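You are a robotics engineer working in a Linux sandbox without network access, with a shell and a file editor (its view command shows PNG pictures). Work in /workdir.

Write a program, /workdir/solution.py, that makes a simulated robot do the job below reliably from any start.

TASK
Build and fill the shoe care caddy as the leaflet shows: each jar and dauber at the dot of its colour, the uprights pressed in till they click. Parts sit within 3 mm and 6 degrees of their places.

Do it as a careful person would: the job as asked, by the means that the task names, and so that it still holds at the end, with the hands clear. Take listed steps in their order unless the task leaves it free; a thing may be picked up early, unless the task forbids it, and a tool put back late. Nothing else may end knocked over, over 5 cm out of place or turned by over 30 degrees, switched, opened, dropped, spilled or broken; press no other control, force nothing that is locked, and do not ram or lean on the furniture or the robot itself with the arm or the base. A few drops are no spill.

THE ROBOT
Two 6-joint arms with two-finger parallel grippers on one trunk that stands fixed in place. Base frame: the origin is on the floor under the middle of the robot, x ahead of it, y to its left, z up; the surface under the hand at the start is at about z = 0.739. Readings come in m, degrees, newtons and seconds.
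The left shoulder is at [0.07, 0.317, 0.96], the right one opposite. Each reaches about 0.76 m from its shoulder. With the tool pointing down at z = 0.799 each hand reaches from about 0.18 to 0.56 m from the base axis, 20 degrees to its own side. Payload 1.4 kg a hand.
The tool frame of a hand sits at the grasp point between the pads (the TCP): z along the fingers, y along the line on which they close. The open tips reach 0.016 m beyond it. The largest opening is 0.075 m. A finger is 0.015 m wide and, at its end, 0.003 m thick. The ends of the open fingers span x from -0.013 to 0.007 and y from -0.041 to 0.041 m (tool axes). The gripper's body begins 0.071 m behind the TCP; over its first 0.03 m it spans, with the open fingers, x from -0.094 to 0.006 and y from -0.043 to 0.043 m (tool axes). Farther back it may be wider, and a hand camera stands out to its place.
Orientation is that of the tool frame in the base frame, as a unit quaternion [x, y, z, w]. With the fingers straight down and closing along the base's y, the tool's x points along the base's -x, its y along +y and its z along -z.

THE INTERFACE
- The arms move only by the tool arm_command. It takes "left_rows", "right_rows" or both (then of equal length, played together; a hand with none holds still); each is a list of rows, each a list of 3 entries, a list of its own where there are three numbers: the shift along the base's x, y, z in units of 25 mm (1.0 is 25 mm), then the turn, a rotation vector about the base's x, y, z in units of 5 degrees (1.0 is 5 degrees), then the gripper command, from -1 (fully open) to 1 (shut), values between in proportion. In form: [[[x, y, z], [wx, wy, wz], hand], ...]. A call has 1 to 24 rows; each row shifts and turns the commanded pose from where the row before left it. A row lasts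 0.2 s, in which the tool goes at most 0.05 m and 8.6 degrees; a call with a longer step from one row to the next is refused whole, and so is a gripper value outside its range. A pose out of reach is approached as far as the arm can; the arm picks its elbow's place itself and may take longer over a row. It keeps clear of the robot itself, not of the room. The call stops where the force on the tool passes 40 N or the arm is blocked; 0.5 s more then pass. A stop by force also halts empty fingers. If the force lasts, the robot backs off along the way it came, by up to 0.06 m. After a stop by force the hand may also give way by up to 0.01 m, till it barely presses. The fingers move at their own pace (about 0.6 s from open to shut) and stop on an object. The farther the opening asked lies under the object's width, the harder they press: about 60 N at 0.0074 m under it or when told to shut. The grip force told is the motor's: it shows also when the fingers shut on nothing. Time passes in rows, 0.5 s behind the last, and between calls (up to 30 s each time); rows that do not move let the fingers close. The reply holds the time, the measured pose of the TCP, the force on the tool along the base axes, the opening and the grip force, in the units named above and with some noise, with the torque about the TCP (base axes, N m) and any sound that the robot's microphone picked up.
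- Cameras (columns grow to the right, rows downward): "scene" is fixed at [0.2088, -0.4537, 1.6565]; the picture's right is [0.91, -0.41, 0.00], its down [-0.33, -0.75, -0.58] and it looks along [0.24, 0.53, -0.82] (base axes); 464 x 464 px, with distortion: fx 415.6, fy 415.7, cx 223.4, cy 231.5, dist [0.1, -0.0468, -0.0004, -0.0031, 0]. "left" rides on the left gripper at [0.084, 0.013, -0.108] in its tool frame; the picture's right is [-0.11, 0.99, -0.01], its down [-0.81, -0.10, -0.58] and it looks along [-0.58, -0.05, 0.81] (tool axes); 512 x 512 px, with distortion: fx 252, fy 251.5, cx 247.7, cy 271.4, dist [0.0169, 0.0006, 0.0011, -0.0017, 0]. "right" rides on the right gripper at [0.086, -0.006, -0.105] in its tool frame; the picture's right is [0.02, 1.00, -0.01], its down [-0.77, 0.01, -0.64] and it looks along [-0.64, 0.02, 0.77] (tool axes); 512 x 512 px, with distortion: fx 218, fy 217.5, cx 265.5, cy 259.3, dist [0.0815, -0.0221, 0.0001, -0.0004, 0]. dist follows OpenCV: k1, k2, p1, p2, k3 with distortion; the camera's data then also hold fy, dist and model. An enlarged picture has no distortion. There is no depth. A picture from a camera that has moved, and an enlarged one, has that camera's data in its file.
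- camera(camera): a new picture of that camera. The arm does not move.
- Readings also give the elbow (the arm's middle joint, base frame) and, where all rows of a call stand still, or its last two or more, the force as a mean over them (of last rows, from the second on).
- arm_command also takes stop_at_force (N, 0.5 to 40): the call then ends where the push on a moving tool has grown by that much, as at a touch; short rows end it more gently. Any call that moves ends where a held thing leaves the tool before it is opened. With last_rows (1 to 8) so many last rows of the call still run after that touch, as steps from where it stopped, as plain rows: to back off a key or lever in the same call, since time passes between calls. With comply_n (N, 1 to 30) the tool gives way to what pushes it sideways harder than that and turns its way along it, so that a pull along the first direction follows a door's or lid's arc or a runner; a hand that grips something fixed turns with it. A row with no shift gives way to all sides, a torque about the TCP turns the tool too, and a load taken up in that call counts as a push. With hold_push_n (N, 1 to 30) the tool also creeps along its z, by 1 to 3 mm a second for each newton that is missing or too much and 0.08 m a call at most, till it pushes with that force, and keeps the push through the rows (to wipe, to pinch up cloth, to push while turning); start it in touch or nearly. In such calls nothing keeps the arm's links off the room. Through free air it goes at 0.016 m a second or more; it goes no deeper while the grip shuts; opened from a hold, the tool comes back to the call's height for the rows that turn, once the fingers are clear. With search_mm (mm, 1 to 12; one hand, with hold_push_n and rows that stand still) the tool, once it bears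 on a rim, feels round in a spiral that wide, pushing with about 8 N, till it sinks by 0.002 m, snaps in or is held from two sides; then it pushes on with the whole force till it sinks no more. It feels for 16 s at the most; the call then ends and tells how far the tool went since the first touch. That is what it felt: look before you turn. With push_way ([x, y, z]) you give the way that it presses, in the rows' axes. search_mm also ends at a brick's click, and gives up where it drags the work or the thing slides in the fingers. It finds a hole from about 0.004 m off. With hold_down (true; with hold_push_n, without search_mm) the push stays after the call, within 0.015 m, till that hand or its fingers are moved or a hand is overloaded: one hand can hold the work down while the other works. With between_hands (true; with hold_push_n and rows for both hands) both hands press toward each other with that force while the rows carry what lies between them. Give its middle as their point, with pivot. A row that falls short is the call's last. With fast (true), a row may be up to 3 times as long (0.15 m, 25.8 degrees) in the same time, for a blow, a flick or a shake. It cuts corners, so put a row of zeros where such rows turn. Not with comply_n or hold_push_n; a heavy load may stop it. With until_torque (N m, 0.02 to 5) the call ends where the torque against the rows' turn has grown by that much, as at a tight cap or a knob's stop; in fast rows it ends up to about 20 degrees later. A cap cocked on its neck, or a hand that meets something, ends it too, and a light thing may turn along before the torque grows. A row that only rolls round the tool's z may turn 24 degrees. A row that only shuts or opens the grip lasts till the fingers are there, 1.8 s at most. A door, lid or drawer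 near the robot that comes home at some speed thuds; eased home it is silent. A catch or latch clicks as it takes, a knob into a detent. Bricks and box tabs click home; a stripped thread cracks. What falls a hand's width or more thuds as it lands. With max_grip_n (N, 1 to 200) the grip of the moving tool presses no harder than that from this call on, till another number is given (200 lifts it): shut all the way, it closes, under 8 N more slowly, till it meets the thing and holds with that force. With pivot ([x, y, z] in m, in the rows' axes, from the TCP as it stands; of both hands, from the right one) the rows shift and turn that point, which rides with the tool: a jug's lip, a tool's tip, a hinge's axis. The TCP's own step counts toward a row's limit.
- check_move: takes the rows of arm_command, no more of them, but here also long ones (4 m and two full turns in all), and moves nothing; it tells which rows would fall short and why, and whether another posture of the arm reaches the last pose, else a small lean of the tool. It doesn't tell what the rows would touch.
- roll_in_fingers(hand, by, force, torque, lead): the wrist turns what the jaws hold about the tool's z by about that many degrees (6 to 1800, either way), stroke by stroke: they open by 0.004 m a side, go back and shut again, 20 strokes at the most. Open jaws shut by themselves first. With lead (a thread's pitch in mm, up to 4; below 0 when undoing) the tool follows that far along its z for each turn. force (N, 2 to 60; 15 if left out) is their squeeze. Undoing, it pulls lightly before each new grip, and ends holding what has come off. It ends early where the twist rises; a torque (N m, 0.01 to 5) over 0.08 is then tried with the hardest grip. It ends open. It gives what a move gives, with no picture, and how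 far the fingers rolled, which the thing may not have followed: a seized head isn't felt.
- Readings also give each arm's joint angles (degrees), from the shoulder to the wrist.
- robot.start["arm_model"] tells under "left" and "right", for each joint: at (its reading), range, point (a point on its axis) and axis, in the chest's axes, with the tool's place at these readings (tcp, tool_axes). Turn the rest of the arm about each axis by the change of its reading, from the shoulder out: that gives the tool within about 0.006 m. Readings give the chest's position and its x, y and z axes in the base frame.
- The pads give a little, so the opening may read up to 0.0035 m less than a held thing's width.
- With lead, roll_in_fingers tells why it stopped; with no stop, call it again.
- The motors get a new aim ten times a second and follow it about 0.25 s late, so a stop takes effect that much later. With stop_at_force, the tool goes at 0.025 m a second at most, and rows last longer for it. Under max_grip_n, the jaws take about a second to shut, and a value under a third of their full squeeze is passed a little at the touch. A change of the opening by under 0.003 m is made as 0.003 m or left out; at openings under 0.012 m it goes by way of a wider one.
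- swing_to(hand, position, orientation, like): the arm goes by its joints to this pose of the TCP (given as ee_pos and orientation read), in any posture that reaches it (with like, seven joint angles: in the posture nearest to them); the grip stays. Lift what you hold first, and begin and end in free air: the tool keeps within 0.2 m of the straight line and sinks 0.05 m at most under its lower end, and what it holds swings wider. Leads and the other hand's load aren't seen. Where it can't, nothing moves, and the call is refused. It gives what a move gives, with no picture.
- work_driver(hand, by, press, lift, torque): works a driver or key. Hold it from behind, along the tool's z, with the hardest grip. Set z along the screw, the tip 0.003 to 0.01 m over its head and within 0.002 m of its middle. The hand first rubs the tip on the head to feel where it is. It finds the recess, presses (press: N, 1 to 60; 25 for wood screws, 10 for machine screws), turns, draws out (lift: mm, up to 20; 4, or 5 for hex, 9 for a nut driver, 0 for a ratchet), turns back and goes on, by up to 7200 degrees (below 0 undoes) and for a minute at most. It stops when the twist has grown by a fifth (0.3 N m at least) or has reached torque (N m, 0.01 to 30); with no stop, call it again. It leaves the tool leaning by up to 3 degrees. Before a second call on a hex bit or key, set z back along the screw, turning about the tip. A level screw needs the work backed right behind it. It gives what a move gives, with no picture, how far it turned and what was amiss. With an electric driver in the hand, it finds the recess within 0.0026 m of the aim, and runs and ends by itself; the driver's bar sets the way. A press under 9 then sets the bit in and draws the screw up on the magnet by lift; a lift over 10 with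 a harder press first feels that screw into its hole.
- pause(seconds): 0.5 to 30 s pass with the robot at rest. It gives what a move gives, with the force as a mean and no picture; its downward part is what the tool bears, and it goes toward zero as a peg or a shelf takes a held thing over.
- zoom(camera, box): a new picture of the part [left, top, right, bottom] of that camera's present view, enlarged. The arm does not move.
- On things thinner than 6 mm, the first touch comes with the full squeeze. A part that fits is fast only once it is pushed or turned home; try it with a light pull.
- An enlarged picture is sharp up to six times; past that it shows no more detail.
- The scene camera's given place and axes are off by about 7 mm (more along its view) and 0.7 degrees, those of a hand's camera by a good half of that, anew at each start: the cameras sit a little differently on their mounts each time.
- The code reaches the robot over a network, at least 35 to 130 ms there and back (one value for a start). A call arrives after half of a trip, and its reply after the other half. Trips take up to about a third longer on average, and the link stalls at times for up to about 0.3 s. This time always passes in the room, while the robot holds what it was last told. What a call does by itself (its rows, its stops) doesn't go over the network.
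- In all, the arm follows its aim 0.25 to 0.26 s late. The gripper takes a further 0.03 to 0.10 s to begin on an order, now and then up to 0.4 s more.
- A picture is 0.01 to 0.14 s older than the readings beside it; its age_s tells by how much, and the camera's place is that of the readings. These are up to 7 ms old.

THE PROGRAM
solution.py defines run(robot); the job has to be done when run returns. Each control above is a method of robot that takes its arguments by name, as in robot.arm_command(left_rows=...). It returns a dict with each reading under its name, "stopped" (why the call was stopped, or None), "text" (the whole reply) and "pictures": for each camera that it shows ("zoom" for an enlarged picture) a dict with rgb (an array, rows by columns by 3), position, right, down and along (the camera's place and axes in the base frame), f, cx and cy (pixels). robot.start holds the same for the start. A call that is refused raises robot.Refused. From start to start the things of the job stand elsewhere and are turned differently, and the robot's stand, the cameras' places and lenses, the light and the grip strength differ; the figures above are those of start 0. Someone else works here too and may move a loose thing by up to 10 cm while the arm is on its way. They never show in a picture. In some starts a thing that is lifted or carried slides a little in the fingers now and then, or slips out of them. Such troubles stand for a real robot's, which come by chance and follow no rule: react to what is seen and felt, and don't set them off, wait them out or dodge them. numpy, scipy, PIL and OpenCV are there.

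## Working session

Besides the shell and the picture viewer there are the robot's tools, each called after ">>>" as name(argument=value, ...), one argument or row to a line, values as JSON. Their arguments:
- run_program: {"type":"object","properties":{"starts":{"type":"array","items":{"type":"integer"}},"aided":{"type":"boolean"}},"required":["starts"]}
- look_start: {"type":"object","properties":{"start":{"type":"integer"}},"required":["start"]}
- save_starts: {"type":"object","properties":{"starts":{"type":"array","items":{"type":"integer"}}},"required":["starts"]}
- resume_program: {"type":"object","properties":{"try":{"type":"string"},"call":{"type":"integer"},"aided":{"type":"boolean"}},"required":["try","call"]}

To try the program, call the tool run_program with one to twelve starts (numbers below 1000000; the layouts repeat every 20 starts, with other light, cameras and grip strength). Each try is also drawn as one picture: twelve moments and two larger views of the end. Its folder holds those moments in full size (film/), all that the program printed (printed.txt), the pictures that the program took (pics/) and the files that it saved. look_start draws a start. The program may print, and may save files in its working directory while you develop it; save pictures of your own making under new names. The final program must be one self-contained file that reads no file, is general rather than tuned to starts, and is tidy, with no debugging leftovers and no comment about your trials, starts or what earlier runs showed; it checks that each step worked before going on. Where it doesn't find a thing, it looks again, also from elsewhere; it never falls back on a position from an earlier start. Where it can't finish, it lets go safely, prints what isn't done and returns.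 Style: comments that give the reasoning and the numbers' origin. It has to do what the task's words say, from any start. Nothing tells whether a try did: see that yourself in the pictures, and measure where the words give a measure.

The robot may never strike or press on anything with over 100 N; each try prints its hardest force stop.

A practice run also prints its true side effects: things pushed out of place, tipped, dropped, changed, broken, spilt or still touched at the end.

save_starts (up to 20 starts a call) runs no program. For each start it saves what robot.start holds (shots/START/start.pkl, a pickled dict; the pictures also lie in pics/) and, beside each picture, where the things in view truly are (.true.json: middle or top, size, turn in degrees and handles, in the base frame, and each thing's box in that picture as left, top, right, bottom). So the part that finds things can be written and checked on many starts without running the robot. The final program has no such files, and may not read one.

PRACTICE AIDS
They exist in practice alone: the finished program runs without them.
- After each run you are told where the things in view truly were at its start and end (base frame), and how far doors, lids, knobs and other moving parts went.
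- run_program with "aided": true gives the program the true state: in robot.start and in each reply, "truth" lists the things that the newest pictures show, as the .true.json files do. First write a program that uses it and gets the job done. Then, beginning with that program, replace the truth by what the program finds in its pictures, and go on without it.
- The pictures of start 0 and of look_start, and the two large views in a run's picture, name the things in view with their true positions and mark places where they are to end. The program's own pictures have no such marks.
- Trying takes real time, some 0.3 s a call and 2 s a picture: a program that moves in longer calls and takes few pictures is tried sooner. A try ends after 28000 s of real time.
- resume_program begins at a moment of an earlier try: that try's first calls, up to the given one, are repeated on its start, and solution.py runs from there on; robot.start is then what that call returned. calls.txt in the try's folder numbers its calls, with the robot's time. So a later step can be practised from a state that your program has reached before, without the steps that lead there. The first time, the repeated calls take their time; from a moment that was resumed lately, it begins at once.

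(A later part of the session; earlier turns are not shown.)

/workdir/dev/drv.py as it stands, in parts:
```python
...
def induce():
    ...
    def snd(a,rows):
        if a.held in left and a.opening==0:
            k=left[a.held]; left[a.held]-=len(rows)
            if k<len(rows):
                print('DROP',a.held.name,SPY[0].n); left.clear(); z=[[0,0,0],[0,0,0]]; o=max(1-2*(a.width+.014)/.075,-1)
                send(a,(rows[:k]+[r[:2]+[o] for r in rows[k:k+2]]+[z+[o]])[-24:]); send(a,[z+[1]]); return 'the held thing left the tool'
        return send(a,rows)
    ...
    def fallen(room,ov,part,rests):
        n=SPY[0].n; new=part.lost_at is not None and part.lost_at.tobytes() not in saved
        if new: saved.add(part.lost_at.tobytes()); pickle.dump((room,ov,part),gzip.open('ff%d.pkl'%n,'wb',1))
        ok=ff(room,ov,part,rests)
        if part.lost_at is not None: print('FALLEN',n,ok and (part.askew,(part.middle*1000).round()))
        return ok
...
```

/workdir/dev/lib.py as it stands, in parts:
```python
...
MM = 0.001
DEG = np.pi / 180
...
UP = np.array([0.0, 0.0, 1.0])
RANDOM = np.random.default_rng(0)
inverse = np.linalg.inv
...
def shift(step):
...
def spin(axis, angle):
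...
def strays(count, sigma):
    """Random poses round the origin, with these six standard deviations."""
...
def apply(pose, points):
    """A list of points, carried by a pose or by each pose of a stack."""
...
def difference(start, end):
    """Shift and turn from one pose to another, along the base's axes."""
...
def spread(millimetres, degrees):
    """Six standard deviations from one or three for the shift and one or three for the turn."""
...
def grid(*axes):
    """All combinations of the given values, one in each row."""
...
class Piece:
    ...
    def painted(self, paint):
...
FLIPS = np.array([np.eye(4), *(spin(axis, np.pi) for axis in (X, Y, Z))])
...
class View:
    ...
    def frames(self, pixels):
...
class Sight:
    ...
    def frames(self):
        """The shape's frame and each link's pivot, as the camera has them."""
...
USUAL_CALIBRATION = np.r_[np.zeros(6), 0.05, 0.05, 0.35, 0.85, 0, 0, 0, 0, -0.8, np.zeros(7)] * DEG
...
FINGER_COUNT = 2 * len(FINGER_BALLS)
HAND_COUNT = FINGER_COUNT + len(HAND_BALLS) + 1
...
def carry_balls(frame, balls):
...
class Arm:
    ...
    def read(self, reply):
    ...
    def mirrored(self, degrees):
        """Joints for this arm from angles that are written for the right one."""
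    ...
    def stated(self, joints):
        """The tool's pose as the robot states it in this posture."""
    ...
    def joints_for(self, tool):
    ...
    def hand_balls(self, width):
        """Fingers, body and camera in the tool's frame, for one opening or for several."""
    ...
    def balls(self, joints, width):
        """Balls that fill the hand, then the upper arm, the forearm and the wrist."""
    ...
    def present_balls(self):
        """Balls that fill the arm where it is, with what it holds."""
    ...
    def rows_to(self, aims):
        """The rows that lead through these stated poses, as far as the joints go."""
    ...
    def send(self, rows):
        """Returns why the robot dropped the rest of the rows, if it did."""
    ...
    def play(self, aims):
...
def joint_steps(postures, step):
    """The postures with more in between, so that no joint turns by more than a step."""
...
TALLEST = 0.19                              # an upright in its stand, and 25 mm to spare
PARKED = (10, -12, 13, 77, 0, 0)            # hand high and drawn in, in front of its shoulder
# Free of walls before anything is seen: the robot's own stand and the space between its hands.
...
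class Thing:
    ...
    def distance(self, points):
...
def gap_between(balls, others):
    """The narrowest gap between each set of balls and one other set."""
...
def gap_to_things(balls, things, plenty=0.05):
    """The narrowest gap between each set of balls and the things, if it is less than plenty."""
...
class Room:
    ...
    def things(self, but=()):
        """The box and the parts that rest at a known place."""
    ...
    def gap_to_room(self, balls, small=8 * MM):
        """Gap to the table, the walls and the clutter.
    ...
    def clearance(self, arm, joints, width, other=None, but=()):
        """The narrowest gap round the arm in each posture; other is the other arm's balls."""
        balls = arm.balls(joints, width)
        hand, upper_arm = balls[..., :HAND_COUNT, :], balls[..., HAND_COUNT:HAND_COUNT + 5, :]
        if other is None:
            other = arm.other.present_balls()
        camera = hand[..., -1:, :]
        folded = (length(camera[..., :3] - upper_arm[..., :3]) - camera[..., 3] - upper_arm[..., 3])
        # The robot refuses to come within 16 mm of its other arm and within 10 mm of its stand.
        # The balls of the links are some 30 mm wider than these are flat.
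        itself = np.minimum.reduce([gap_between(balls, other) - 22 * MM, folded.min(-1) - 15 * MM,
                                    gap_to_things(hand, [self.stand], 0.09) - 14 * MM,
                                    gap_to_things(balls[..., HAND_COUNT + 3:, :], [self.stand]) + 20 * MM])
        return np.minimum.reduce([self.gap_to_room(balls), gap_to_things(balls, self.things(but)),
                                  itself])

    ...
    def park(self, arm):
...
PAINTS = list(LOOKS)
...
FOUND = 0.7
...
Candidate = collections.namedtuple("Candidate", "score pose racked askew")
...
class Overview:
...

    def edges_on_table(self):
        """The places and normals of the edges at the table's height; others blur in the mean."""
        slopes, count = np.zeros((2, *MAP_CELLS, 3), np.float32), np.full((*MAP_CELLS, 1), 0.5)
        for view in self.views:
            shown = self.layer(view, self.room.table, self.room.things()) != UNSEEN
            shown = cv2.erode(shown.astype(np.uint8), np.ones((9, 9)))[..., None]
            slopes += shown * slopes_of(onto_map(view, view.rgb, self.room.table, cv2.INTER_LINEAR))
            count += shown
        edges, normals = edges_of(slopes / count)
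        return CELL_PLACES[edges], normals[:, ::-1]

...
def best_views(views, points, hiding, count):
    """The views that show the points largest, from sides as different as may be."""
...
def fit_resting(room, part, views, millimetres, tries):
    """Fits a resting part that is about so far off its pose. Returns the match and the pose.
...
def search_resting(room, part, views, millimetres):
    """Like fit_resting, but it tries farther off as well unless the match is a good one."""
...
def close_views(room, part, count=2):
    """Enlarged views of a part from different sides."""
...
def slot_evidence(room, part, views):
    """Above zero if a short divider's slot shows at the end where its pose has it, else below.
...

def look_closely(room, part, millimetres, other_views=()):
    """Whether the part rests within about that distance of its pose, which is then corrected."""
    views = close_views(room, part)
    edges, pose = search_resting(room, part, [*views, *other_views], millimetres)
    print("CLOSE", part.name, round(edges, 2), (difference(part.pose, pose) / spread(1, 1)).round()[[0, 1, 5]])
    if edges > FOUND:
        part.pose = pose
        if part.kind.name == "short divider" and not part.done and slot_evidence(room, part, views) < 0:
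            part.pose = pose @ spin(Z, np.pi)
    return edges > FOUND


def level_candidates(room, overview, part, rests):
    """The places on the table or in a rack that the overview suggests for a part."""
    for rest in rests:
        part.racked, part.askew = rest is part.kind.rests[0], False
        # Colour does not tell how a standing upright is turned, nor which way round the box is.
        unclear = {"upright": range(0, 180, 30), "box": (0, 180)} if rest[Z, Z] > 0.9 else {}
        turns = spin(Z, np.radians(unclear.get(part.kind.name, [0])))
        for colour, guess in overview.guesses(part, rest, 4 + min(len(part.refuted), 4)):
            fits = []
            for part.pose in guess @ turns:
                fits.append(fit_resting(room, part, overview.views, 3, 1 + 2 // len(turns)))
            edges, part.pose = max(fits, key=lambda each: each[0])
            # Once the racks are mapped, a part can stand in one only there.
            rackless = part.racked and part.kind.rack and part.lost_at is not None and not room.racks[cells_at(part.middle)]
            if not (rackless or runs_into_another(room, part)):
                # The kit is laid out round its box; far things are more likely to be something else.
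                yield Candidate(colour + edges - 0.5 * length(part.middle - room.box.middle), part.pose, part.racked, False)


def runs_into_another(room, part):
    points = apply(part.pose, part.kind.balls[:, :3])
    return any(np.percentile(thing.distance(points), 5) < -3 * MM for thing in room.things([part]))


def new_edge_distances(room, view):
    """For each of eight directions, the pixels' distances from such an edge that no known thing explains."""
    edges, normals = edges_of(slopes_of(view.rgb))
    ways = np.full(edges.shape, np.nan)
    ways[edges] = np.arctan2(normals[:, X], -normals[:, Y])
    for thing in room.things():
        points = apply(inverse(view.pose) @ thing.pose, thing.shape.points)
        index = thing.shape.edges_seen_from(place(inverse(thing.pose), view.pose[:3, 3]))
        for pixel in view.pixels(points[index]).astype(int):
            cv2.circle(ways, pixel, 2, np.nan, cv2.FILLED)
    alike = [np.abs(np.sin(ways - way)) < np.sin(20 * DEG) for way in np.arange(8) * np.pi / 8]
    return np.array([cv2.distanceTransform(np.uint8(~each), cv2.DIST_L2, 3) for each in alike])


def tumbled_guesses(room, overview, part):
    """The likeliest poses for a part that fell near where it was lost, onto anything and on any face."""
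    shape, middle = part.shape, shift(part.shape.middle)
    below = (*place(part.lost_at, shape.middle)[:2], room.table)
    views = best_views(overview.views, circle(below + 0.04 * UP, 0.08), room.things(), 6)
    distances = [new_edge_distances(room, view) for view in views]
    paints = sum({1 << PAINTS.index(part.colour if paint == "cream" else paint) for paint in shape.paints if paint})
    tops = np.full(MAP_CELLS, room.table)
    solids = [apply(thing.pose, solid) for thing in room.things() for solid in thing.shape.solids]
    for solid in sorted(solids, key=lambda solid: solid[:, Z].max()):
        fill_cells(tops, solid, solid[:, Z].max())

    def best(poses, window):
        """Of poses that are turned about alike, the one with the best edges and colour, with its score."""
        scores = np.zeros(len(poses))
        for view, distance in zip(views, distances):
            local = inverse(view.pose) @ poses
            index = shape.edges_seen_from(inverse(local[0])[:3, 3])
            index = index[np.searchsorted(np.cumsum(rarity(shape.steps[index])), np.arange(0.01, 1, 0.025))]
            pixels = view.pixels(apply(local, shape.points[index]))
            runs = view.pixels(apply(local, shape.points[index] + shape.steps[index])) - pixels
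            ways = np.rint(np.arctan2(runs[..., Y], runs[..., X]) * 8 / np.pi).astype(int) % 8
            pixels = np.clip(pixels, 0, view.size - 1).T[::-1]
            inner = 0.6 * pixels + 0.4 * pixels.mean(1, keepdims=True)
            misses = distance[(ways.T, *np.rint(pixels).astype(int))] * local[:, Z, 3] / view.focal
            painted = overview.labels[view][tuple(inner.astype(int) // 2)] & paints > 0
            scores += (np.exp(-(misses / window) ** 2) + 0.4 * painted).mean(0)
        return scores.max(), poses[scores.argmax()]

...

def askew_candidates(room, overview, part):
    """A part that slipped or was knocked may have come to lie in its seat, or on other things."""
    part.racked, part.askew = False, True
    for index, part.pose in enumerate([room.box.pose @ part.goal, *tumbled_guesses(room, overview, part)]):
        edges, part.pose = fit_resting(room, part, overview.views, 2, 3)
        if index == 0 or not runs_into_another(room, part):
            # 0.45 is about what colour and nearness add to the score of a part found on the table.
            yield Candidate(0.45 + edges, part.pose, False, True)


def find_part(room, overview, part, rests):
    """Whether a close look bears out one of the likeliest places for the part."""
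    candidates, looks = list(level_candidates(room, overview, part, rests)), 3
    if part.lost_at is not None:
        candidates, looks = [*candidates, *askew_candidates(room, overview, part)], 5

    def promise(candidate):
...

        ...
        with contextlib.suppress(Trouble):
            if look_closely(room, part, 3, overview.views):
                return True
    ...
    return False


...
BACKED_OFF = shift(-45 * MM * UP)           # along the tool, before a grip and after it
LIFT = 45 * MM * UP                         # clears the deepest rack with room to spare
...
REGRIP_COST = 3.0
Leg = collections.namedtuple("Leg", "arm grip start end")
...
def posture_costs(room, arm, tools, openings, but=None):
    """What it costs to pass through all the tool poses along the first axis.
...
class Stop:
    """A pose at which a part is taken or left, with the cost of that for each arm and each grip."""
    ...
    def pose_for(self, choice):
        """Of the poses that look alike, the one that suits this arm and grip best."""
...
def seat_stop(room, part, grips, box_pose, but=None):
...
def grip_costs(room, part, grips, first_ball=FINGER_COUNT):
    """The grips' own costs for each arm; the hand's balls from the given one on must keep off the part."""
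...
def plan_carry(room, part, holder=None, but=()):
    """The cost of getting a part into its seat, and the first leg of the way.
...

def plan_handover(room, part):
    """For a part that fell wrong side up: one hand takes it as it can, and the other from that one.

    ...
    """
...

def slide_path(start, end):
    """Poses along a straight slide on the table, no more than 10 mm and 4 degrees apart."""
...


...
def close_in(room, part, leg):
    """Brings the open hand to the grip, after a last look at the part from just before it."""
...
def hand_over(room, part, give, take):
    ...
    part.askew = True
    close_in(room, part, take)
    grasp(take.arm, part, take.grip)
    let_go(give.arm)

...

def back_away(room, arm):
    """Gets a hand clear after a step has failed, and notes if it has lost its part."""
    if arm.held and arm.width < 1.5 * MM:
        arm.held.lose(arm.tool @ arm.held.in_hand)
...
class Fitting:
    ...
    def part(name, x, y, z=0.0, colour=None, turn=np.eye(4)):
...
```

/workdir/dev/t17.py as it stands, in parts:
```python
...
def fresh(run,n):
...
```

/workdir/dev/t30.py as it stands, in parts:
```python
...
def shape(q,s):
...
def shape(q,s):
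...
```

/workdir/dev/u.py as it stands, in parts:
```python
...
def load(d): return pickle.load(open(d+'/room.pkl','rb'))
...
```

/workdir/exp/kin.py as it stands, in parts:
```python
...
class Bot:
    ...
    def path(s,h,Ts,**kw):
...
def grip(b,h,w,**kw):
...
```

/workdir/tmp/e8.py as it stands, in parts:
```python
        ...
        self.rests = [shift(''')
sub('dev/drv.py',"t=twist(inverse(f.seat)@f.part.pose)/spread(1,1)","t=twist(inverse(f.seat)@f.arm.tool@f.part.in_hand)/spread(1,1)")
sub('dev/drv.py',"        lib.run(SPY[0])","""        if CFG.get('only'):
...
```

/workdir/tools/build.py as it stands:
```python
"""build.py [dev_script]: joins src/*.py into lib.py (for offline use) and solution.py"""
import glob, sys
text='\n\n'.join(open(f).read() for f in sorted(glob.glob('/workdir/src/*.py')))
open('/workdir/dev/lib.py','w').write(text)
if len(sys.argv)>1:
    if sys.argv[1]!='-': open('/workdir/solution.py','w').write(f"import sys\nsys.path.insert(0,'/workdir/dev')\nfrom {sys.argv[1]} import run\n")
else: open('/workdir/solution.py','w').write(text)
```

View /workdir/tmp/a.png

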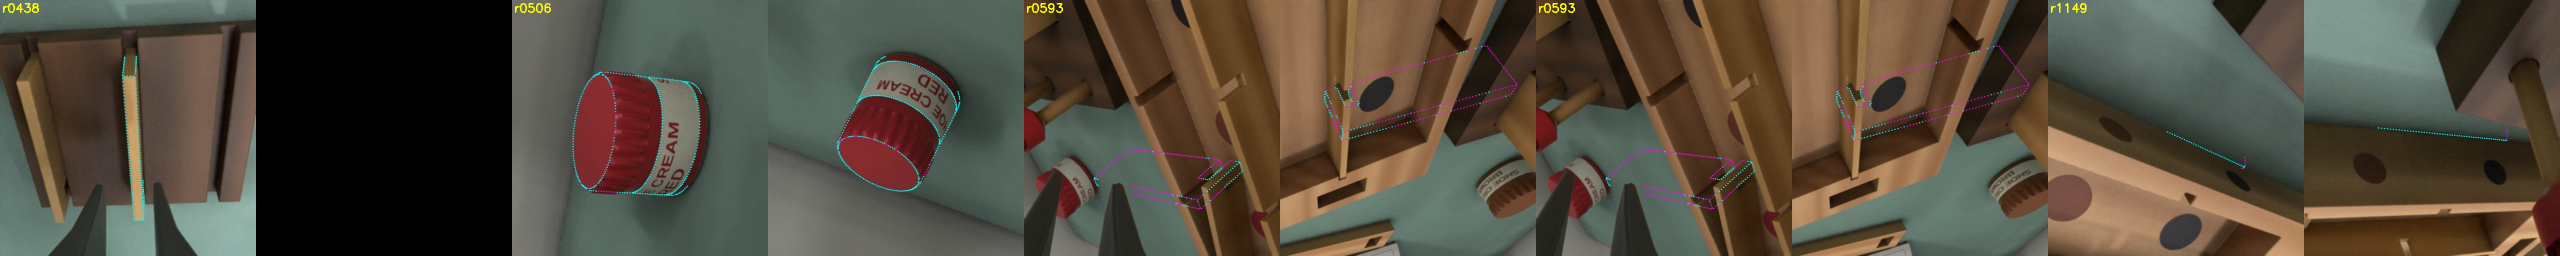

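```bash
cd /workdir/dev && sed -n 6,20p mv.py | cut -c1-420; python mv.py 036_start60 507 520 | cut -c1-140; cat > ../tmp/s.py <<'E'
import sys; sys.path.insert(0,'/workdir/dev')
from t17 import *
room=fresh('036_start61',1333); rows=[]
for d in sorted(glob.glob('/workdir/runs/0[23]*')):
    try: M=pickle.load(open(d+'/moves.pkl','rb'))
    except Exception: continue
    for arm in room.arms:
        arm.calibration=USUAL_CALIBRATION*0
        ms=[m for m in M if m[1]==arm.name and len(m)>8]
        if not ms: continue
        J=np.array([m[5] for m in ms]); B=arm.balls(J,0.02)
        g=[gap_to_things(B[:,HAND_COUNT+10:],[room.stand],.2),gap_to_things(B[:,:HAND_COUNT],[room.stand],.2),np.array([gap_between(b[FINGER_COUNT:HAND_COUNT],b[HAND_COUNT:HAND_COUNT+4]) for b in B])]
        for k in np.argsort(g[2])[:1]: rows.append((g[2][k],d[14:],ms[k][0],(J[k]/DEG).round(),round(g[0][k]*1000),round(g[1][k]*1000)))
for r in sorted(rows,key=lambda r:r[0])[:8]: print(round(r[0]*1000),*r[1:])
E
python ../tmp/s.py
```

```text
    return pickle.load(gzip.open(f))
if __name__=='__main__':
  for d in sorted(glob.glob('/workdir/runs/'+sys.argv[1]+'*')):
    run=d[14:]; M=pickle.load(open(d+'/moves.pkl','rb')); J={}; last=-99; room=cp(run,9999); print(run)
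    for m in M:
        J[m[1]]=m[5]; lead=(m[3]-m[4])/DEG; big=abs(lead[:3]).max()>3.5
        if (int(sys.argv[2])<=m[0]<=int(sys.argv[3])) if len(sys.argv)>2 else big and m[0]-last>25:
            a=room.arms[m[1]=='right']; A=a.balls(m[5],m[8]); B=a.other.balls(J.get(a.other.name,a.other.joints),.01)
            D=length(A[:,None,:3]-B[:,:3])-A[:,None,3]-B[:,3]; i=np.array(cheapest(D))-HAND_COUNT; S=room.stand.distance(A[:,:3])-A[:,3]; S[HAND_COUNT:HAND_COUNT+3]=9
            print(m[0],m[1][0],m[2],'q',*(m[5]/DEG).astype(int),'lead',*lead.round().astype(int),'F%.0f'%length(np.array(m[6])),m[7] or '','arms %d'%(D.min()*1000),*i,'stand %d'%(S.min()*1000),S.argmin()-HAND_COUNT,'tcp',*(a.frames(m[5])[-1][:3,3]*1000).astype(int))
        if big: last=m[0]
036_start60
508 r 26 q 9 -12 13 76 0 0 lead 0 0 0 0 0 1 F2  arms 409 -18 -20 stand 113 -9 tcp 268 -269 1029
510 l 35 q 23 7 45 40 9 -98 lead 0 0 1 -1 0 0 F5 short divider arms 514 0 0 stand 51 -18 tcp 289 385 817
512 l 6 q 24 8 46 39 7 -96 lead 0 0 0 1 0 0 F2 short divider arms 514 0 0 stand 51 -18 tcp 291 382 814
515 l 67 q 31 9 44 35 -10 69 lead -1 -1 1 -2 1 0 F8 short divider arms 518 0 0 stand 57 -3 tcp 263 434 815
517 l 5 q 30 9 44 34 -10 68 lead 0 0 0 1 0 0 F6 short divider arms 518 0 0 stand 57 -2 tcp 267 432 813
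519 l 25 q -9 -12 14 75 0 0 lead 0 0 -2 1 -1 -1 F2 short divider arms 413 -20 -18 stand 112 -11 tcp 272 261 1025
520 l 3 q -9 -12 14 75 0 0 lead 0 0 -1 1 -1 0 F2 short divider arms 413 -20 -18 stand 112 -11 tcp 273 261 1026
-7 021_start4 477 [ 25. -21.  43.  62. -12.  15.] 112 23
16 028_start19 1465 [ -2. -33.  54.  77.  11. -96.] 71 -9
20 021_start4 768 [-49. -31.  56.  41.  24.   9.] 82 -4
28 028_start17 50 [-18. -21.  24.  81.  -9.  -2.] 156 62
31 032_start27 79 [ 30. -24.  22.  79.  28.  -7.] 184 68
33 020_start1 145 [-26. -30.  36.  78.  20. -43.] 121 38
33 030_start21 128 [ 14. -13.  21.  79.  -7.   7.] 161 93
34 025_start8 166 [ 15. -24.  32.  63.  -5.  -7.] 147 59
```

```bash
cd /workdir && cat > solution.py <<'E'
import sys,pickle
sys.path.insert(0,'/workdir/dev')
from lib import *
def run(robot):
    room=Room(robot); out=[]
    for arm in room.arms:
        arm.calibration=USUAL_CALIBRATION*0; arm.opening=.04
        arm.play([shift(UP*max(0,room.table+0.26-arm.aim[Z,3]))@arm.aim])
    for arm in room.arms: room.park(arm)
    for arm in room.arms:
        J=arm.mirrored(RANDOM.uniform((-80,-35,20,-88,-60,-110),(85,40,85,88,60,110),(20000,6))); B=arm.balls(J,.04); T=arm.frames(J)[-1]
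        a=gap_to_things(B[:,HAND_COUNT+3:],[room.stand],.2); b=gap_to_things(B[:,:HAND_COUNT],[room.stand],.2)
        ok=(a>-20*MM)&(b>10*MM)&((a<.04)|(b<.04))&((B[...,2]-B[...,3]).min(1)>.74)&(T[:,2,2]<-.2)&(T[:,0,3]>.15)&(gap_between(B,arm.other.present_balls())>.03)
        for j in J[ok][:400]:
            aim=arm.aim; rows=arm.rows_to(arm.stated(np.linspace(arm.joints,j,2)[1:])); arm.aim=aim; rows=[]
            for p in arm.stated(np.linspace(arm.joints,j,13)[1:]):
                c=difference(aim,p); aim=p; rows.append([(c[:3]/.025).tolist(),(c[3:]/5/DEG).tolist(),0])
            try: t=robot.check_move(**{arm.name+'_rows':rows})['text']
            except robot.Refused as e: t='REF '+str(e)
            out.append((arm.name,j,t))
    pickle.dump(out,open('out.pkl','wb'))
E
```

```text
(no output)
```

>>> run_program(
  starts=[61],
  aided=true,
)

```text
start 61: the program ran to its end; ended at 91 s after 804 calls; force stops 0; side effects: none; picture: runs/037_start61/film.png
truly, at the start (base frame, m): caddy box middle [0.427, 0.195, 0.759], turned -11.0 degrees; long divider middle [0.418, -0.138, 0.76], turned -128.0 degrees; short divider middle [0.355, -0.089, 0.76], turned 142.0 degrees; short divider middle [0.387, -0.114, 0.76], turned -39.0 degrees; shine brush middle [0.38, -0.285, 0.763], turned 9.0 degrees; handle bar middle [0.626, 0.277, 0.749], turned 81.0 degrees; black cream jar middle [0.558, 0.591, 0.763], turned -75.0 degrees; black cream dauber middle [0.453, 0.395, 0.795], turned -53.0 degrees; brown cream jar middle [0.61, 0.493, 0.763], turned -37.0 degrees; brown cream dauber middle [0.436, 0.446, 0.795], turned -169.0 degrees; red cream jar middle [0.364, 0.578, 0.763], turned -92.0 degrees; red cream dauber middle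 [0.469, 0.343, 0.795], turned -106.0 degrees; peg middle [0.635, -0.059, 0.753], turned -86.0 degrees; peg middle [0.639, -0.108, 0.753], turned -86.0 degrees; upright middle [0.5, 0.457, 0.82], turned 108.0 degrees; upright middle [0.527, 0.372, 0.82], turned -73.0 degrees
truly, at the end (base frame, m): caddy box middle [0.427, 0.195, 0.759], turned -11.0 degrees; long divider middle [0.418, -0.138, 0.76], turned -128.0 degrees; short divider middle [0.355, -0.089, 0.76], turned 142.0 degrees; short divider middle [0.387, -0.114, 0.76], turned -39.0 degrees; shine brush middle [0.38, -0.285, 0.763], turned 9.0 degrees; handle bar middle [0.626, 0.277, 0.749], turned 81.0 degrees; black cream jar middle [0.558, 0.591, 0.763], turned -75.0 degrees; black cream dauber middle [0.453, 0.395, 0.795], turned -53.0 degrees; brown cream jar middle [0.61, 0.493, 0.763], turned -37.0 degrees; brown cream dauber middle [0.436, 0.446, 0.795], turned -169.0 degrees; red cream jar middle [0.364, 0.578, 0.763], turned -92.0 degrees; red cream dauber middle [0.469, 0.343, 0.795], turned -106.0 degrees; peg middle [0.635, -0.059, 0.753], turned -86.0 degrees; peg middle [0.639, -0.108, 0.753], turned -86.0 degrees; upright middle [0.5, 0.457, 0.82], turned 108.0 degrees; upright middle [0.527, 0.372, 0.82], turned -73.0 degrees
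```

```bash
cd /workdir && python tools/build.py drv && python - <<'E'
import pickle,re,collections
O=pickle.load(open('runs/037_start61/out.pkl','rb'))
C=collections.Counter(re.sub(r'-?[\d.]+','N',t)[:230] for _,_,t in O)
for t,n in C.most_common(5): print(n,repr(t))
E
```

```text
793 'every row is in reach'
3 "left hand would fall short: row N (row N: the arm would meet the robot's body; short by N m and N degrees; no clear posture reaches the last pose from here; it does with the tool turned by [N, N, N] degrees about the base axes)"
2 "right hand would fall short: row N (row N: the arm would meet the robot's body; short by N m and N degrees; no clear posture reaches the last pose from here; it does with the tool turned by [N, N, N] degrees about the base axes)"
1 "left hand would fall short: row N, N (row N: the arm would meet the robot's body; short by N m and N degrees; no clear posture reaches the last pose from here; it does with the tool turned by [N, N, N] degrees about the base axes)"
1 "right hand would fall short: row N, N, N (row N: the arm would meet the robot's body; short by N m and N degrees; no clear posture reaches the last pose from here; it does with the tool turned by [N, N, N] degrees about the base a"
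```

```bash
cd /workdir/dev && python - <<'E'
from t17 import *
room=fresh('036_start61',1333); O=pickle.load(open('../runs/037_start61/out.pkl','rb')); R=[]
for n,j,t in O:
    arm=room.arms[n=='right']; arm.calibration=USUAL_CALIBRATION*0; B=arm.balls(j,.04); S=room.stand.distance(B[:,:3])-B[:,3]
    R.append(('short' in t,S[HAND_COUNT+3:].min()*1e3,S[:HAND_COUNT].min()*1e3,*j/DEG))
R=np.array(R); print(R[R[:,0]>0].round()); print(np.sort(R[R[:,0]==0][:,1])[:12].round(), np.sort(R[R[:,0]==0][:,2])[:8].round())
M=pickle.load(open('../runs/036_start61/moves.pkl','rb'))
for m in M:
    if 1326<m[0]<1338: print(m[0],m[1],m[2],(m[3]/DEG).round(),(m[5]/DEG).round())
room=fresh('036_start61',1333); p=[p for p in room.parts if not p.done][0]; c,leg=plan_carry(room,p); J=leg.arm.joints_for(leg.start@leg.grip['taking']@np.array([np.eye(4),BACKED_OFF])); print(c,(J/DEG).round(),(leg.arm.calibration[:6]/DEG).round(1),(leg.arm.calibration[FOOT][:3]*1e3).round())
for cal in (1,0):
    leg.arm.calibration=leg.arm.calibration*cal; B=leg.arm.balls(J,.04); print((room.stand.distance(B[...,:3])-B[...,3])[:,HAND_COUNT+3:].min(1)*1e3)
E
```

```text
[[  1.  90.  13. -18. -10.  45.  69.  33. -27.]
 [  1.  96.  29. -16. -23.  43.  83.  46. -34.]
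 [  1.  75.  16. -18. -11.  52.  68.  25.   4.]
 [  1.  77.  12. -63. -13.  51.  67.  46. -10.]
 [  1.  96.  32. -14. -21.  46.  67.   6.   2.]
 [  1.  59.  13.  78. -32.  47.  85. -56.  20.]
 [  1.  25.  12.  81.   1.  50.  65. -38.   4.]]
[-19. -19. -19. -19. -19. -18. -18. -17. -16. -16. -16. -16.] [10. 10. 10. 10. 10. 10. 10. 11.]
1328 left 23 [-50.  30.  -3.  57.  17. -62.] [-50.  30.  -3.  58.  17. -62.]
1330 left 24 [  9. -11.  56.  10. -12.  44.] [  8. -11.  56.  10. -11.  43.]
1332 left 18 [-18. -28.  66.  10.  13. -36.] [-18. -28.  65.  11.  14. -36.]
1336 left 33 [ 15.   3.  74. -25. -18.  23.] [ 15.   3.  74. -25. -18.  23.]
1337 left 1 [ 15.   3.  74. -25. -18.  23.] [ 15.   3.  74. -25. -18.  23.]
5.688610243904227 [[ 11.  22.  70. -39. -16.  20.]
 [ 15.   5.  75. -27. -19.  24.]] [ 0.6  0.3 -0.2 -4.  -1.7 -0.9] [-5.  0. -1.]
[51.22 18.39]
[50.23 23.88]
```

```bash
cd /workdir && cat > solution.py <<'E'
import sys,pickle
sys.path.insert(0,'/workdir/dev')
from lib import *
def run(robot):
    room=Room(robot); out=[]
    for arm in room.arms:
        arm.calibration=USUAL_CALIBRATION*0; arm.opening=.04
        arm.play([shift(UP*max(0,room.table+0.26-arm.aim[Z,3]))@arm.aim])
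    for arm in room.arms: room.park(arm)
    arm=room.arms[0]
    def check(j):
        aim=arm.aim; rows=[]
        for p in arm.stated(np.linspace(arm.joints,j,13)[1:]):
            c=difference(aim,p); aim=p; rows.append([(c[:3]/.025).tolist(),(c[3:]/5/DEG).tolist(),0])
        return robot.check_move(**{arm.name+'_rows':rows})['text']
    j=np.array([15,5,75,-27,-19,24])*DEG; print(check(j))
    for k in RANDOM.uniform((-60,-15,60,-60,-40,-100),(60,30,85,10,40,100),(500,6))*DEG: out.append(('left',k,check(k)))
    pickle.dump(out,open('out.pkl','wb'))
    for j in np.array([[15,-15,66,-5,-19,24],[15,5,75,-27,-19,24],[15,-5,78,-20,-19,24]])*DEG:
        r=robot.arm_command(left_rows=arm.rows_to(arm.stated(joint_steps([arm.joints,j],6*DEG)))[:24]); arm.read(r); print((arm.joints/DEG).round(),[l[:300] for l in r['text'].splitlines() if 'reach' in l or 'stop' in l])
E
```

```text
(no output)
```

>>> resume_program(
  try="037_start61",
  call=2,
  aided=true,
)

```text
start 61: the program crashed; ended at 2 s after 0 calls; force stops 0; side effects: none; picture: runs/038_start61/film.png
truly, at the start (base frame, m): caddy box middle [0.427, 0.195, 0.759], turned -11.0 degrees; long divider middle [0.418, -0.138, 0.76], turned -128.0 degrees; short divider middle [0.355, -0.089, 0.76], turned 142.0 degrees; short divider middle [0.387, -0.114, 0.76], turned -39.0 degrees; shine brush middle [0.38, -0.285, 0.763], turned 9.0 degrees; handle bar middle [0.626, 0.277, 0.749], turned 81.0 degrees; black cream jar middle [0.558, 0.591, 0.763], turned -75.0 degrees; black cream dauber middle [0.453, 0.395, 0.795], turned -53.0 degrees; brown cream jar middle [0.61, 0.493, 0.763], turned -37.0 degrees; brown cream dauber middle [0.436, 0.446, 0.795], turned -169.0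 degrees; red cream jar middle [0.364, 0.578, 0.763], turned -92.0 degrees; red cream dauber middle [0.469, 0.343, 0.795], turned -106.0 degrees; peg middle [0.635, -0.059, 0.753], turned -86.0 degrees; peg middle [0.639, -0.108, 0.753], turned -86.0 degrees; upright middle [0.5, 0.457, 0.82], turned 108.0 degrees; upright middle [0.527, 0.372, 0.82], turned -73.0 degrees
truly, at the end (base frame, m): caddy box middle [0.427, 0.195, 0.759], turned -11.0 degrees; long divider middle [0.418, -0.138, 0.76], turned -128.0 degrees; short divider middle [0.355, -0.089, 0.76], turned 142.0 degrees; short divider middle [0.387, -0.114, 0.76], turned -39.0 degrees; shine brush middle [0.38, -0.285, 0.763], turned 9.0 degrees; handle bar middle [0.626, 0.277, 0.749], turned 81.0 degrees; black cream jar middle [0.558, 0.591, 0.763], turned -75.0 degrees; black cream dauber middle [0.453, 0.395, 0.795], turned -53.0 degrees; brown cream jar middle [0.61, 0.493, 0.763], turned -37.0 degrees; brown cream dauber middle [0.436, 0.446, 0.795], turned -169.0 degrees; red cream jar middle [0.364, 0.578, 0.763], turned -92.0 degrees; red cream dauber middle [0.469, 0.343, 0.795], turned -106.0 degrees; peg middle [0.635, -0.059, 0.753], turned -86.0 degrees; peg middle [0.639, -0.108, 0.753], turned -86.0 degrees; upright middle [0.5, 0.457, 0.82], turned 108.0 degrees; upright middle [0.527, 0.372, 0.82], turned -73.0 degrees
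Traceback (most recent call last):
  File "solution.py", line 5, in run
    room=Room(robot); out=[]
  File "/workdir/dev/lib.py", line 1125, in __init__
    self.arms = left, right = Arm(robot, "left", self.catches), Arm(robot, "right", self.catches)
                              ~~~^^^^^^^^^^^^^^^^^^^^^^^^^^^^^
  File "/workdir/dev/lib.py", line 799, in __init__
    picture = robot.start["pictures"][name]
              ~~~~~~~~~~~~~~~~~~~~~~~^^^^^^
KeyError: 'left'
```

>>> run_program(
  starts=[61],
  aided=true,
)

```text
start 61: the program ran to its end; ended at 64 s after 508 calls; force stops 0; side effects: none; picture: runs/039_start61/film.png
truly, at the start (base frame, m): caddy box middle [0.427, 0.195, 0.759], turned -11.0 degrees; long divider middle [0.418, -0.138, 0.76], turned -128.0 degrees; short divider middle [0.355, -0.089, 0.76], turned 142.0 degrees; short divider middle [0.387, -0.114, 0.76], turned -39.0 degrees; shine brush middle [0.38, -0.285, 0.763], turned 9.0 degrees; handle bar middle [0.626, 0.277, 0.749], turned 81.0 degrees; black cream jar middle [0.558, 0.591, 0.763], turned -75.0 degrees; black cream dauber middle [0.453, 0.395, 0.795], turned -53.0 degrees; brown cream jar middle [0.61, 0.493, 0.763], turned -37.0 degrees; brown cream dauber middle [0.436, 0.446, 0.795], turned -169.0 degrees; red cream jar middle [0.364, 0.578, 0.763], turned -92.0 degrees; red cream dauber middle [0.469, 0.343, 0.795], turned -106.0 degrees; peg middle [0.635, -0.059, 0.753], turned -86.0 degrees; peg middle [0.639, -0.108, 0.753], turned -86.0 degrees; upright middle [0.5, 0.457, 0.82], turned 108.0 degrees; upright middle [0.527, 0.372, 0.82], turned -73.0 degrees
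truly, at the end (base frame, m): caddy box middle [0.427, 0.195, 0.759], turned -11.0 degrees; long divider middle [0.418, -0.138, 0.76], turned -128.0 degrees; short divider middle [0.355, -0.089, 0.76], turned 142.0 degrees; short divider middle [0.387, -0.114, 0.76], turned -39.0 degrees; shine brush middle [0.38, -0.285, 0.763], turned 9.0 degrees; handle bar middle [0.626, 0.277, 0.749], turned 81.0 degrees; black cream jar middle [0.558, 0.591, 0.763], turned -75.0 degrees; black cream dauber middle [0.453, 0.395, 0.795], turned -53.0 degrees; brown cream jar middle [0.61, 0.493, 0.763], turned -37.0 degrees; brown cream dauber middle [0.436, 0.446, 0.795], turned -169.0 degrees; red cream jar middle [0.364, 0.578, 0.763], turned -92.0 degrees; red cream dauber middle [0.469, 0.343, 0.795], turned -106.0 degrees; peg middle [0.635, -0.059, 0.753], turned -86.0 degrees; peg middle [0.639, -0.108, 0.753], turned -86.0 degrees; upright middle [0.5, 0.457, 0.82], turned 108.0 degrees; upright middle [0.527, 0.372, 0.82], turned -73.0 degrees
every row is in reach
[ 15. -15.  66.  -5. -19.  24.] []
[ 15.   5.  75. -27. -19.  24.] []
[ 15.   4.  75. -26. -19.  24.] ["left hand out of reach, approached as far as the arm can: row 2 (row 2: the arm would meet the robot's body; short by 0.01 m and 0.0 degrees)"]
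```

```bash
cd /workdir && python tools/build.py drv; d=$(ls -d runs/039*); cd dev && python - <<'E'
from t17 import *
import re
room=fresh('036_start61',1333); O=pickle.load(open('../runs/039_start61/out.pkl','rb')); R=[]
print(collections.Counter(tuple(set(re.findall(r'row \d+: ([a-z][^;]*);',t))) for _,_,t in O))
for n,j,t in O:
    arm=room.arms[n=='right']; arm.calibration=USUAL_CALIBRATION*0; B=arm.balls(j,.04); S=room.stand.distance(B[:,:3])-B[:,3]
    R.append(('short' in t,S[HAND_COUNT+3:].min()*1e3,S[HAND_COUNT+3:].argmin()+3,S[:HAND_COUNT].min()*1e3,*j/DEG))
R=np.array(R); F=R[(R[:,0]>0)&(R[:,3]>14)]; print(len(F)); print(F[np.argsort(-F[:,1])][:6].round()); print(np.sort(R[R[:,0]==0][:,1])[:30:3].round())
E
```

```text
Counter({(): 297, ("the arm would meet the robot's body",): 203})
0
[]
[-30. -20. -18. -16. -15. -14. -12. -11.  -8.  -7.]
```

```bash
cd /workdir && cat > tmp/e.py <<'E'
import sys; sys.path.insert(0,'tools'); from ed import *
cut('50','''        # The robot refuses to come within 16 mm''','''        return np.minimum.reduce([self.gap_to_room(balls)''','''        # The robot refuses to come within 16 mm of its other arm. It also keeps the hand, where it
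        # believes that to be, so far off its stand; the balls of the links may reach 20 mm into that.
        believed = carry_balls(arm.stated(joints), arm.hand_balls(0)[FINGER_COUNT // 2:])
        itself = np.minimum.reduce([gap_between(balls, other) - 22 * MM, folded.min(-1) - 15 * MM,
                                    gap_to_things(believed, [self.stand], 0.09) - 16 * MM,
                                    gap_to_things(hand, [self.stand], 0.09) - 8 * MM,
                                    gap_to_things(balls[..., HAND_COUNT + 3:, :], [self.stand]) + 20 * MM])
''')
sub('80','''        back_away(room, arm)
    for arm in room.arms:
        # A grip''','''        # If the way straight back is barred, the way to the parking place still gets the hand clear.
        with contextlib.suppress(Trouble):
            back_away(room, arm)
    for arm in room.arms:
        # A grip''')
cut('60','def runs_into_another','def new_edge_distances','''def can_lie_so(room, part):
    """Not if it reaches into the table or another thing, whose edges it then merely borrows."""
    points = apply(part.pose, part.kind.balls[:, :3])
    gaps = [points[:, Z] - room.table, *(thing.distance(points) for thing in room.things([part]))]
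    return np.percentile(np.min(gaps, 0), 5) > -3 * MM


''')
sub('60','if not (rackless or runs_into_another(room, part)):','if not rackless and can_lie_so(room, part):')
cut('60','def askew_candidates','def find_part','''def askew_candidates(room, overview, part):
    """A part that slipped or was knocked may have come to lie in its seat, or on other things."""
    part.racked, part.askew = False, True
    for index, part.pose in enumerate([room.box.pose @ part.goal, *tumbled_guesses(room, overview, part)]):
        edges, part.pose = fit_resting(room, part, overview.views, 2, 3)
        if index == 0 or can_lie_so(room, part):
            views = best_views(overview.views, part.corners, room.things([part]), 5)
            colour = sum(overview.painted(view, part, part.pose[None])[0] for view in views) / max(len(views), 1)
            yield Candidate(colour / 2 + edges, part.pose, False, True)


''')
sub('60','''    def edges_on_table(self):''','''    def painted(self, view, part, poses):
        """For each of these poses, the share of the part that has one of its paints in the view."""
        paints = {part.colour if paint == "cream" else paint for paint in part.shape.paints if paint}
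        inner = np.vstack([0.6 * solid[::len(solid) // 8] + 0.4 * solid.mean(0)
                           for solid, paint in zip(part.shape.solids, part.shape.paints) if paint])
        pixels = np.clip(view.pixels(apply(inverse(view.pose) @ poses, inner)), 0, view.size - 1)
        labels = self.labels[view][tuple(pixels.T[::-1].astype(int) // 2)]
        return np.mean(labels & sum(1 << PAINTS.index(paint) for paint in paints) > 0, 0)

    def edges_on_table(self):''')
cut('60','''    paints = sum({1 <<''','    tops = np.full','')
cut('60','''            pixels = np.clip(pixels, 0, view.size - 1).T[::-1]''','''        return scores.max()''','''            columns, rows = np.moveaxis(np.rint(np.clip(pixels, 0, view.size - 1)).astype(int), -1, 0)
            misses = distance[ways, rows, columns] * local[:, Z, 3:] / view.focal
            scores += np.exp(-(misses / window) ** 2).mean(1) + 0.4 * overview.painted(view, part, poses)
''')
cut('60','def look_closely','def level_candidates','''def look_closely(room, part, millimetres, other_views=(), flips=FLIPS[:1]):
    """Whether the part rests within about that distance of its pose, which is then corrected."""
    views, start, middle, fits = close_views(room, part), part.pose, shift(part.shape.middle), []
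    for part.pose in start @ middle @ flips @ inverse(middle):
        fits.append(search_resting(room, part, [*views, *other_views], millimetres))
    edges, pose = max(fits, key=lambda each: each[0])
    print("CLOSE", part.name, round(edges, 2), (difference(start, pose) / spread(1, 1)).round()[[0, 1, 5]], *[round(each[0], 2) for each in fits[:len(fits) // 4 * 4]])
    part.pose = pose if edges > FOUND else start
    if edges > FOUND and part.kind.name == "short divider" and part.racked and slot_evidence(room, part, views) < 0:
        part.pose = pose @ spin(Z, np.pi)
    return edges > FOUND


''')
sub('60','''    candidates, looks = list(level_candidates(room, overview, part, rests)), 3
    if part.lost_at is not None:
        candidates, looks = [*candidates, *askew_candidates(room, overview, part)], 5
''','''    candidates, looks, flips = list(level_candidates(room, overview, part, rests)), 3, FLIPS[:1]
    if part.lost_at is not None:
        # Only a close look tells by slots or a label which way up a part is that fell.
        candidates, looks, flips = [*candidates, *askew_candidates(room, overview, part)], 5, FLIPS
''')
sub('60','look_closely(room, part, 3, overview.views):','look_closely(room, part, 3, overview.views, flips):')
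sub('dev/drv.py',"o=max(1-2*(a.width+.014)/.075,-1)","o=max(1-2*(a.width+.02)/.075,-1)")
sub('dev/drv.py',"send(a,[z+[1]]); return","send(a,[[[0,0,.8],[0,0,0],o]]); a.aim=a.stated_tool; send(a,[z+[1]]); return")
E
python tmp/e.py && python tools/build.py drv && cd dev && cat > t51.py <<'E'
"""why no handover: t51 run cp"""
from t17 import *
for a in sys.argv[1:]:
    run,n=a.split(':'); room=fresh(run,int(n)); p=[p for p in room.parts if not p.done][0]; cl=Room.clearance; G=[]
    def c2(s,arm,j,w,o=None,but=()):
        g=cl(s,arm,j,w,o,but)
        if np.shape(j)==(2,6): G.append((g.min(),gap_between(arm.balls(j,w),o).min()-.022))
        return g
    Room.clearance=c2; t=time.time(); L=plan_handover(room,p); Room.clearance=cl; G=np.array(G).reshape(-1,2)
    print(p.name,p.pose[:3,2].round(2),len(G),(np.sort(G,0)[-3:].T*1e3).round().tolist(),'%.0fs'%(time.time()-t))
E
python t51.py 036_start61:1160 036_start60:250 036_start61:427
```

```text
HANDOVER [] [0.8 inf] [1.3 1.5]
red jar [0.86 0.51 0.01] 434 [[0.0, 1.0, 1.0], [0.0, 1.0, 1.0]] 3s
HANDOVER [np.float64(8.9)] [0.7 inf] [0.7 3.1]
long divider [-0.13  0.99  0.01] 5 [[-25.0, 3.0, 3.0], [-25.0, 3.0, 3.0]] 1s
HANDOVER [np.float64(10.4)] [7.4 inf] [0.5 0.6]
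short divider [-0.73  0.68 -0.01] 78 [[-1.0, 4.0, 4.0], [-1.0, 4.0, 4.0]] 1s
```

```bash
cd /workdir && cat > tmp/e.py <<'E'
import sys; sys.path.insert(0,'tools'); from ed import *
cut('65','def plan_handover','def slide_path','''def plan_meeting(room, part, pairs):
    """The cost and the two legs of the best handover with one of these pairs of legs, each with its cost.

    The legs come with their ends given in the part's own frame.
    """
    # Poses at random between the shoulders, so high that the part clears all that is on the table.
    count, height = 80000, room.table + TALLEST + part.shape.radius
    poses = (shift(RANDOM.uniform((0.28, -0.18, height), (0.52, 0.18, height + 0.12), (count, 3)))
             @ strays(count, spread(0, 100)) @ shift(-part.shape.middle))
    chosen = RANDOM.integers(len(pairs), size=count)
    costs, *sides = zip(*pairs)
    costs = np.array(costs)[chosen]
    for legs in sides:
        tools = poses @ np.array([leg.end @ leg.grip["taking"] for leg in legs])[chosen]
        # Nothing has to fit there, so half of the postures' cost counts.
        costs += posture_costs(room, legs[0].arm, np.stack([tools, tools @ BACKED_OFF]), 0) / 2
    for index in np.argsort(costs)[:np.isfinite(costs).sum()]:
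        legs = [leg._replace(end=poses[index] @ leg.end) for leg in pairs[chosen[index]][1:]]
        stages = [leg.arm.joints_for(leg.end @ leg.grip["taking"] @ [np.eye(4), BACKED_OFF]) for leg in legs]
        balls = [leg.arm.balls(joints[0], leg.grip["width"] + 8 * MM) for leg, joints in zip(legs, stages)]
        if all(room.clearance(leg.arm, joints, leg.grip["width"] + 8 * MM, other, [part]).min() > 0
               for leg, joints, other in zip(legs, stages, balls[::-1])):
            return costs[index], legs
    return np.inf, None


def plan_handover(room, part):
    """For a part that fell wrong side up: one hand takes it as it can, and the other from that one.

    Returns the two legs, or None.
    """
    rescues, grips = part.kind.rescues, part.kind.grips
    start = Stop(room, part, rescues, part.pose, LIFT, [part])
    giving = start.costs + grip_costs(room, part, rescues, 0)
    # A hand that does not reach the seat will do if it can stand the part on the table.
    seating = seat_stop(room, part, grips, room.box.pose, [part]).costs
    standing = np.where(grips["holding"][:, Z, Z] < -np.cos(25 * DEG), seating.min() + 2 * REGRIP_COST, np.inf)
    taking = np.minimum(seating, standing) + grip_costs(room, part, grips)
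    options = [(np.inf, None)]
    for giver, taker in ((0, 1), (1, 0)):
        pairs = []
        gives, takes = (np.flatnonzero(costs < costs.min() + 8) for costs in (giving[giver], taking[taker]))
        for first, second in RANDOM.choice(grid(gives, takes).astype(int), 4000 * bool(len(gives) * len(takes))):
            legs = (Leg(room.arms[giver], rescues[first], start.pose_for((giver, first)), np.eye(4)),
                    Leg(room.arms[taker], grips[second], None, RANDOM.choice(part.kind.turns)))
            if gap_between(*(carry_balls(leg.end @ leg.grip["taking"], leg.arm.hand_balls(leg.grip["width"] + 8 * MM))
                             for leg in legs)) > ARMS_APART:
                pairs.append((giving[giver, first] + taking[taker, second], *legs))
        if pairs:
            options.append(plan_meeting(room, part, pairs))
    print("HANDOVER", *[round(each[0], 1) for each in options[1:]], giving.min(1).round(1))
    return min(options, key=lambda option: option[0])[1]


''')
sub('50','gap_between(balls, other) - 22 * MM','gap_between(balls, other) - ARMS_APART')
sub('50','''PARKED = (''','''ARMS_APART = 22 * MM                        # the robot refuses to bring them within 16 mm
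PARKED = (''')
sub('50','''        # The robot refuses to come within 16 mm of its other arm. It also keeps the hand, where it
        # believes that to be, so far off its stand; the balls of the links may reach 20 mm into that.
''','''        # The robot keeps the hand, where it believes that to be, 16 mm off its stand. The links are
        # flat, so their balls may reach 20 mm into it.
''')
sub('70','''    close_in(room, part, take)
''','''    close_in(room, part, take._replace(start=take.end))
''')
E
python tmp/e.py && python tools/build.py drv && cd dev && python t51.py 036_start61:1160 036_start60:250 036_start61:427 036_start61:676 && python t50.py 036
```

```text
HANDOVER 6.6 [0.8 inf]
red jar [0.86 0.51 0.01] 2 [[0.0, 0.0], [0.0, 0.0]] 2s
HANDOVER 7.7 [0.7 inf]
long divider [-0.13  0.99  0.01] 2 [[16.0, 16.0], [16.0, 16.0]] 1s
HANDOVER 10.3 [7.4 inf]
short divider [-0.73  0.68 -0.01] 2 [[3.0, 3.0], [3.0, 3.0]] 1s
HANDOVER 8.0 4.5 [1.1 0.8]
brush [-0.5   0.86  0.08] 4 [[2.0, 3.0, 3.0], [2.0, 3.0, 3.0]] 2s
t60 245 long divider 118/0 117/1 105/1 86/4 81/6 81/4 | level 81/109 65/116 62/256 15s
t60 353 long divider 133/2 133/2 133/2 133/3 133/2 133/2 | level 146/3 87/15 83/28 14s
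t60 593 short divider 101/166 99/153 97/155 94/136 94/151 91/149 | level 92/145 84/224 84/450 11s
t61 1036 brown jar 126/1 124/1 123/2 123/2 123/2 123/3 | level 67/397 60/425 60/415 14s
t61 1156 red jar 128/0 127/0 127/5 126/0 126/1 125/0 | level 104/2 62/30 59/20 13s
t61 1329 black dauber 134/1 134/1 133/1 132/1 132/1 132/1 | level 136/1 67/61 60/22 12s
t61 272 long divider 121/1 119/1 119/1 119/0 118/1 115/3 | level 69/360 64/425 63/288 15s
t61 423 short divider 143/2 141/1 141/3 139/2 136/2 135/8 | level 163/2 96/22 92/424 11s
t61 552 short divider 129/3 128/3 128/5 127/7 127/4 126/3 | level 63/753 63/671 56/435 11s
t61 670 brush 131/5 130/3 104/5 102/5 102/3 98/4 | level 97/16 80/41 78/24 14s
t61 829 black jar 109/5 107/4 105/2 104/1 99/15 86/13 | level 30/881 29/685 27/873 13s
```

```bash
cd /workdir && echo "dict(drop=1.0,only=('dauber','upright','bar','peg'))" > dev/cfg.txt; sed -i "s/ok and (part.askew,(part.middle\*1000).round()))/*([int(part.askew),*(part.middle*1000).astype(int)] if ok else ['NO']))/" dev/drv.py; python tools/build.py drv
```

```text
(no output)
```

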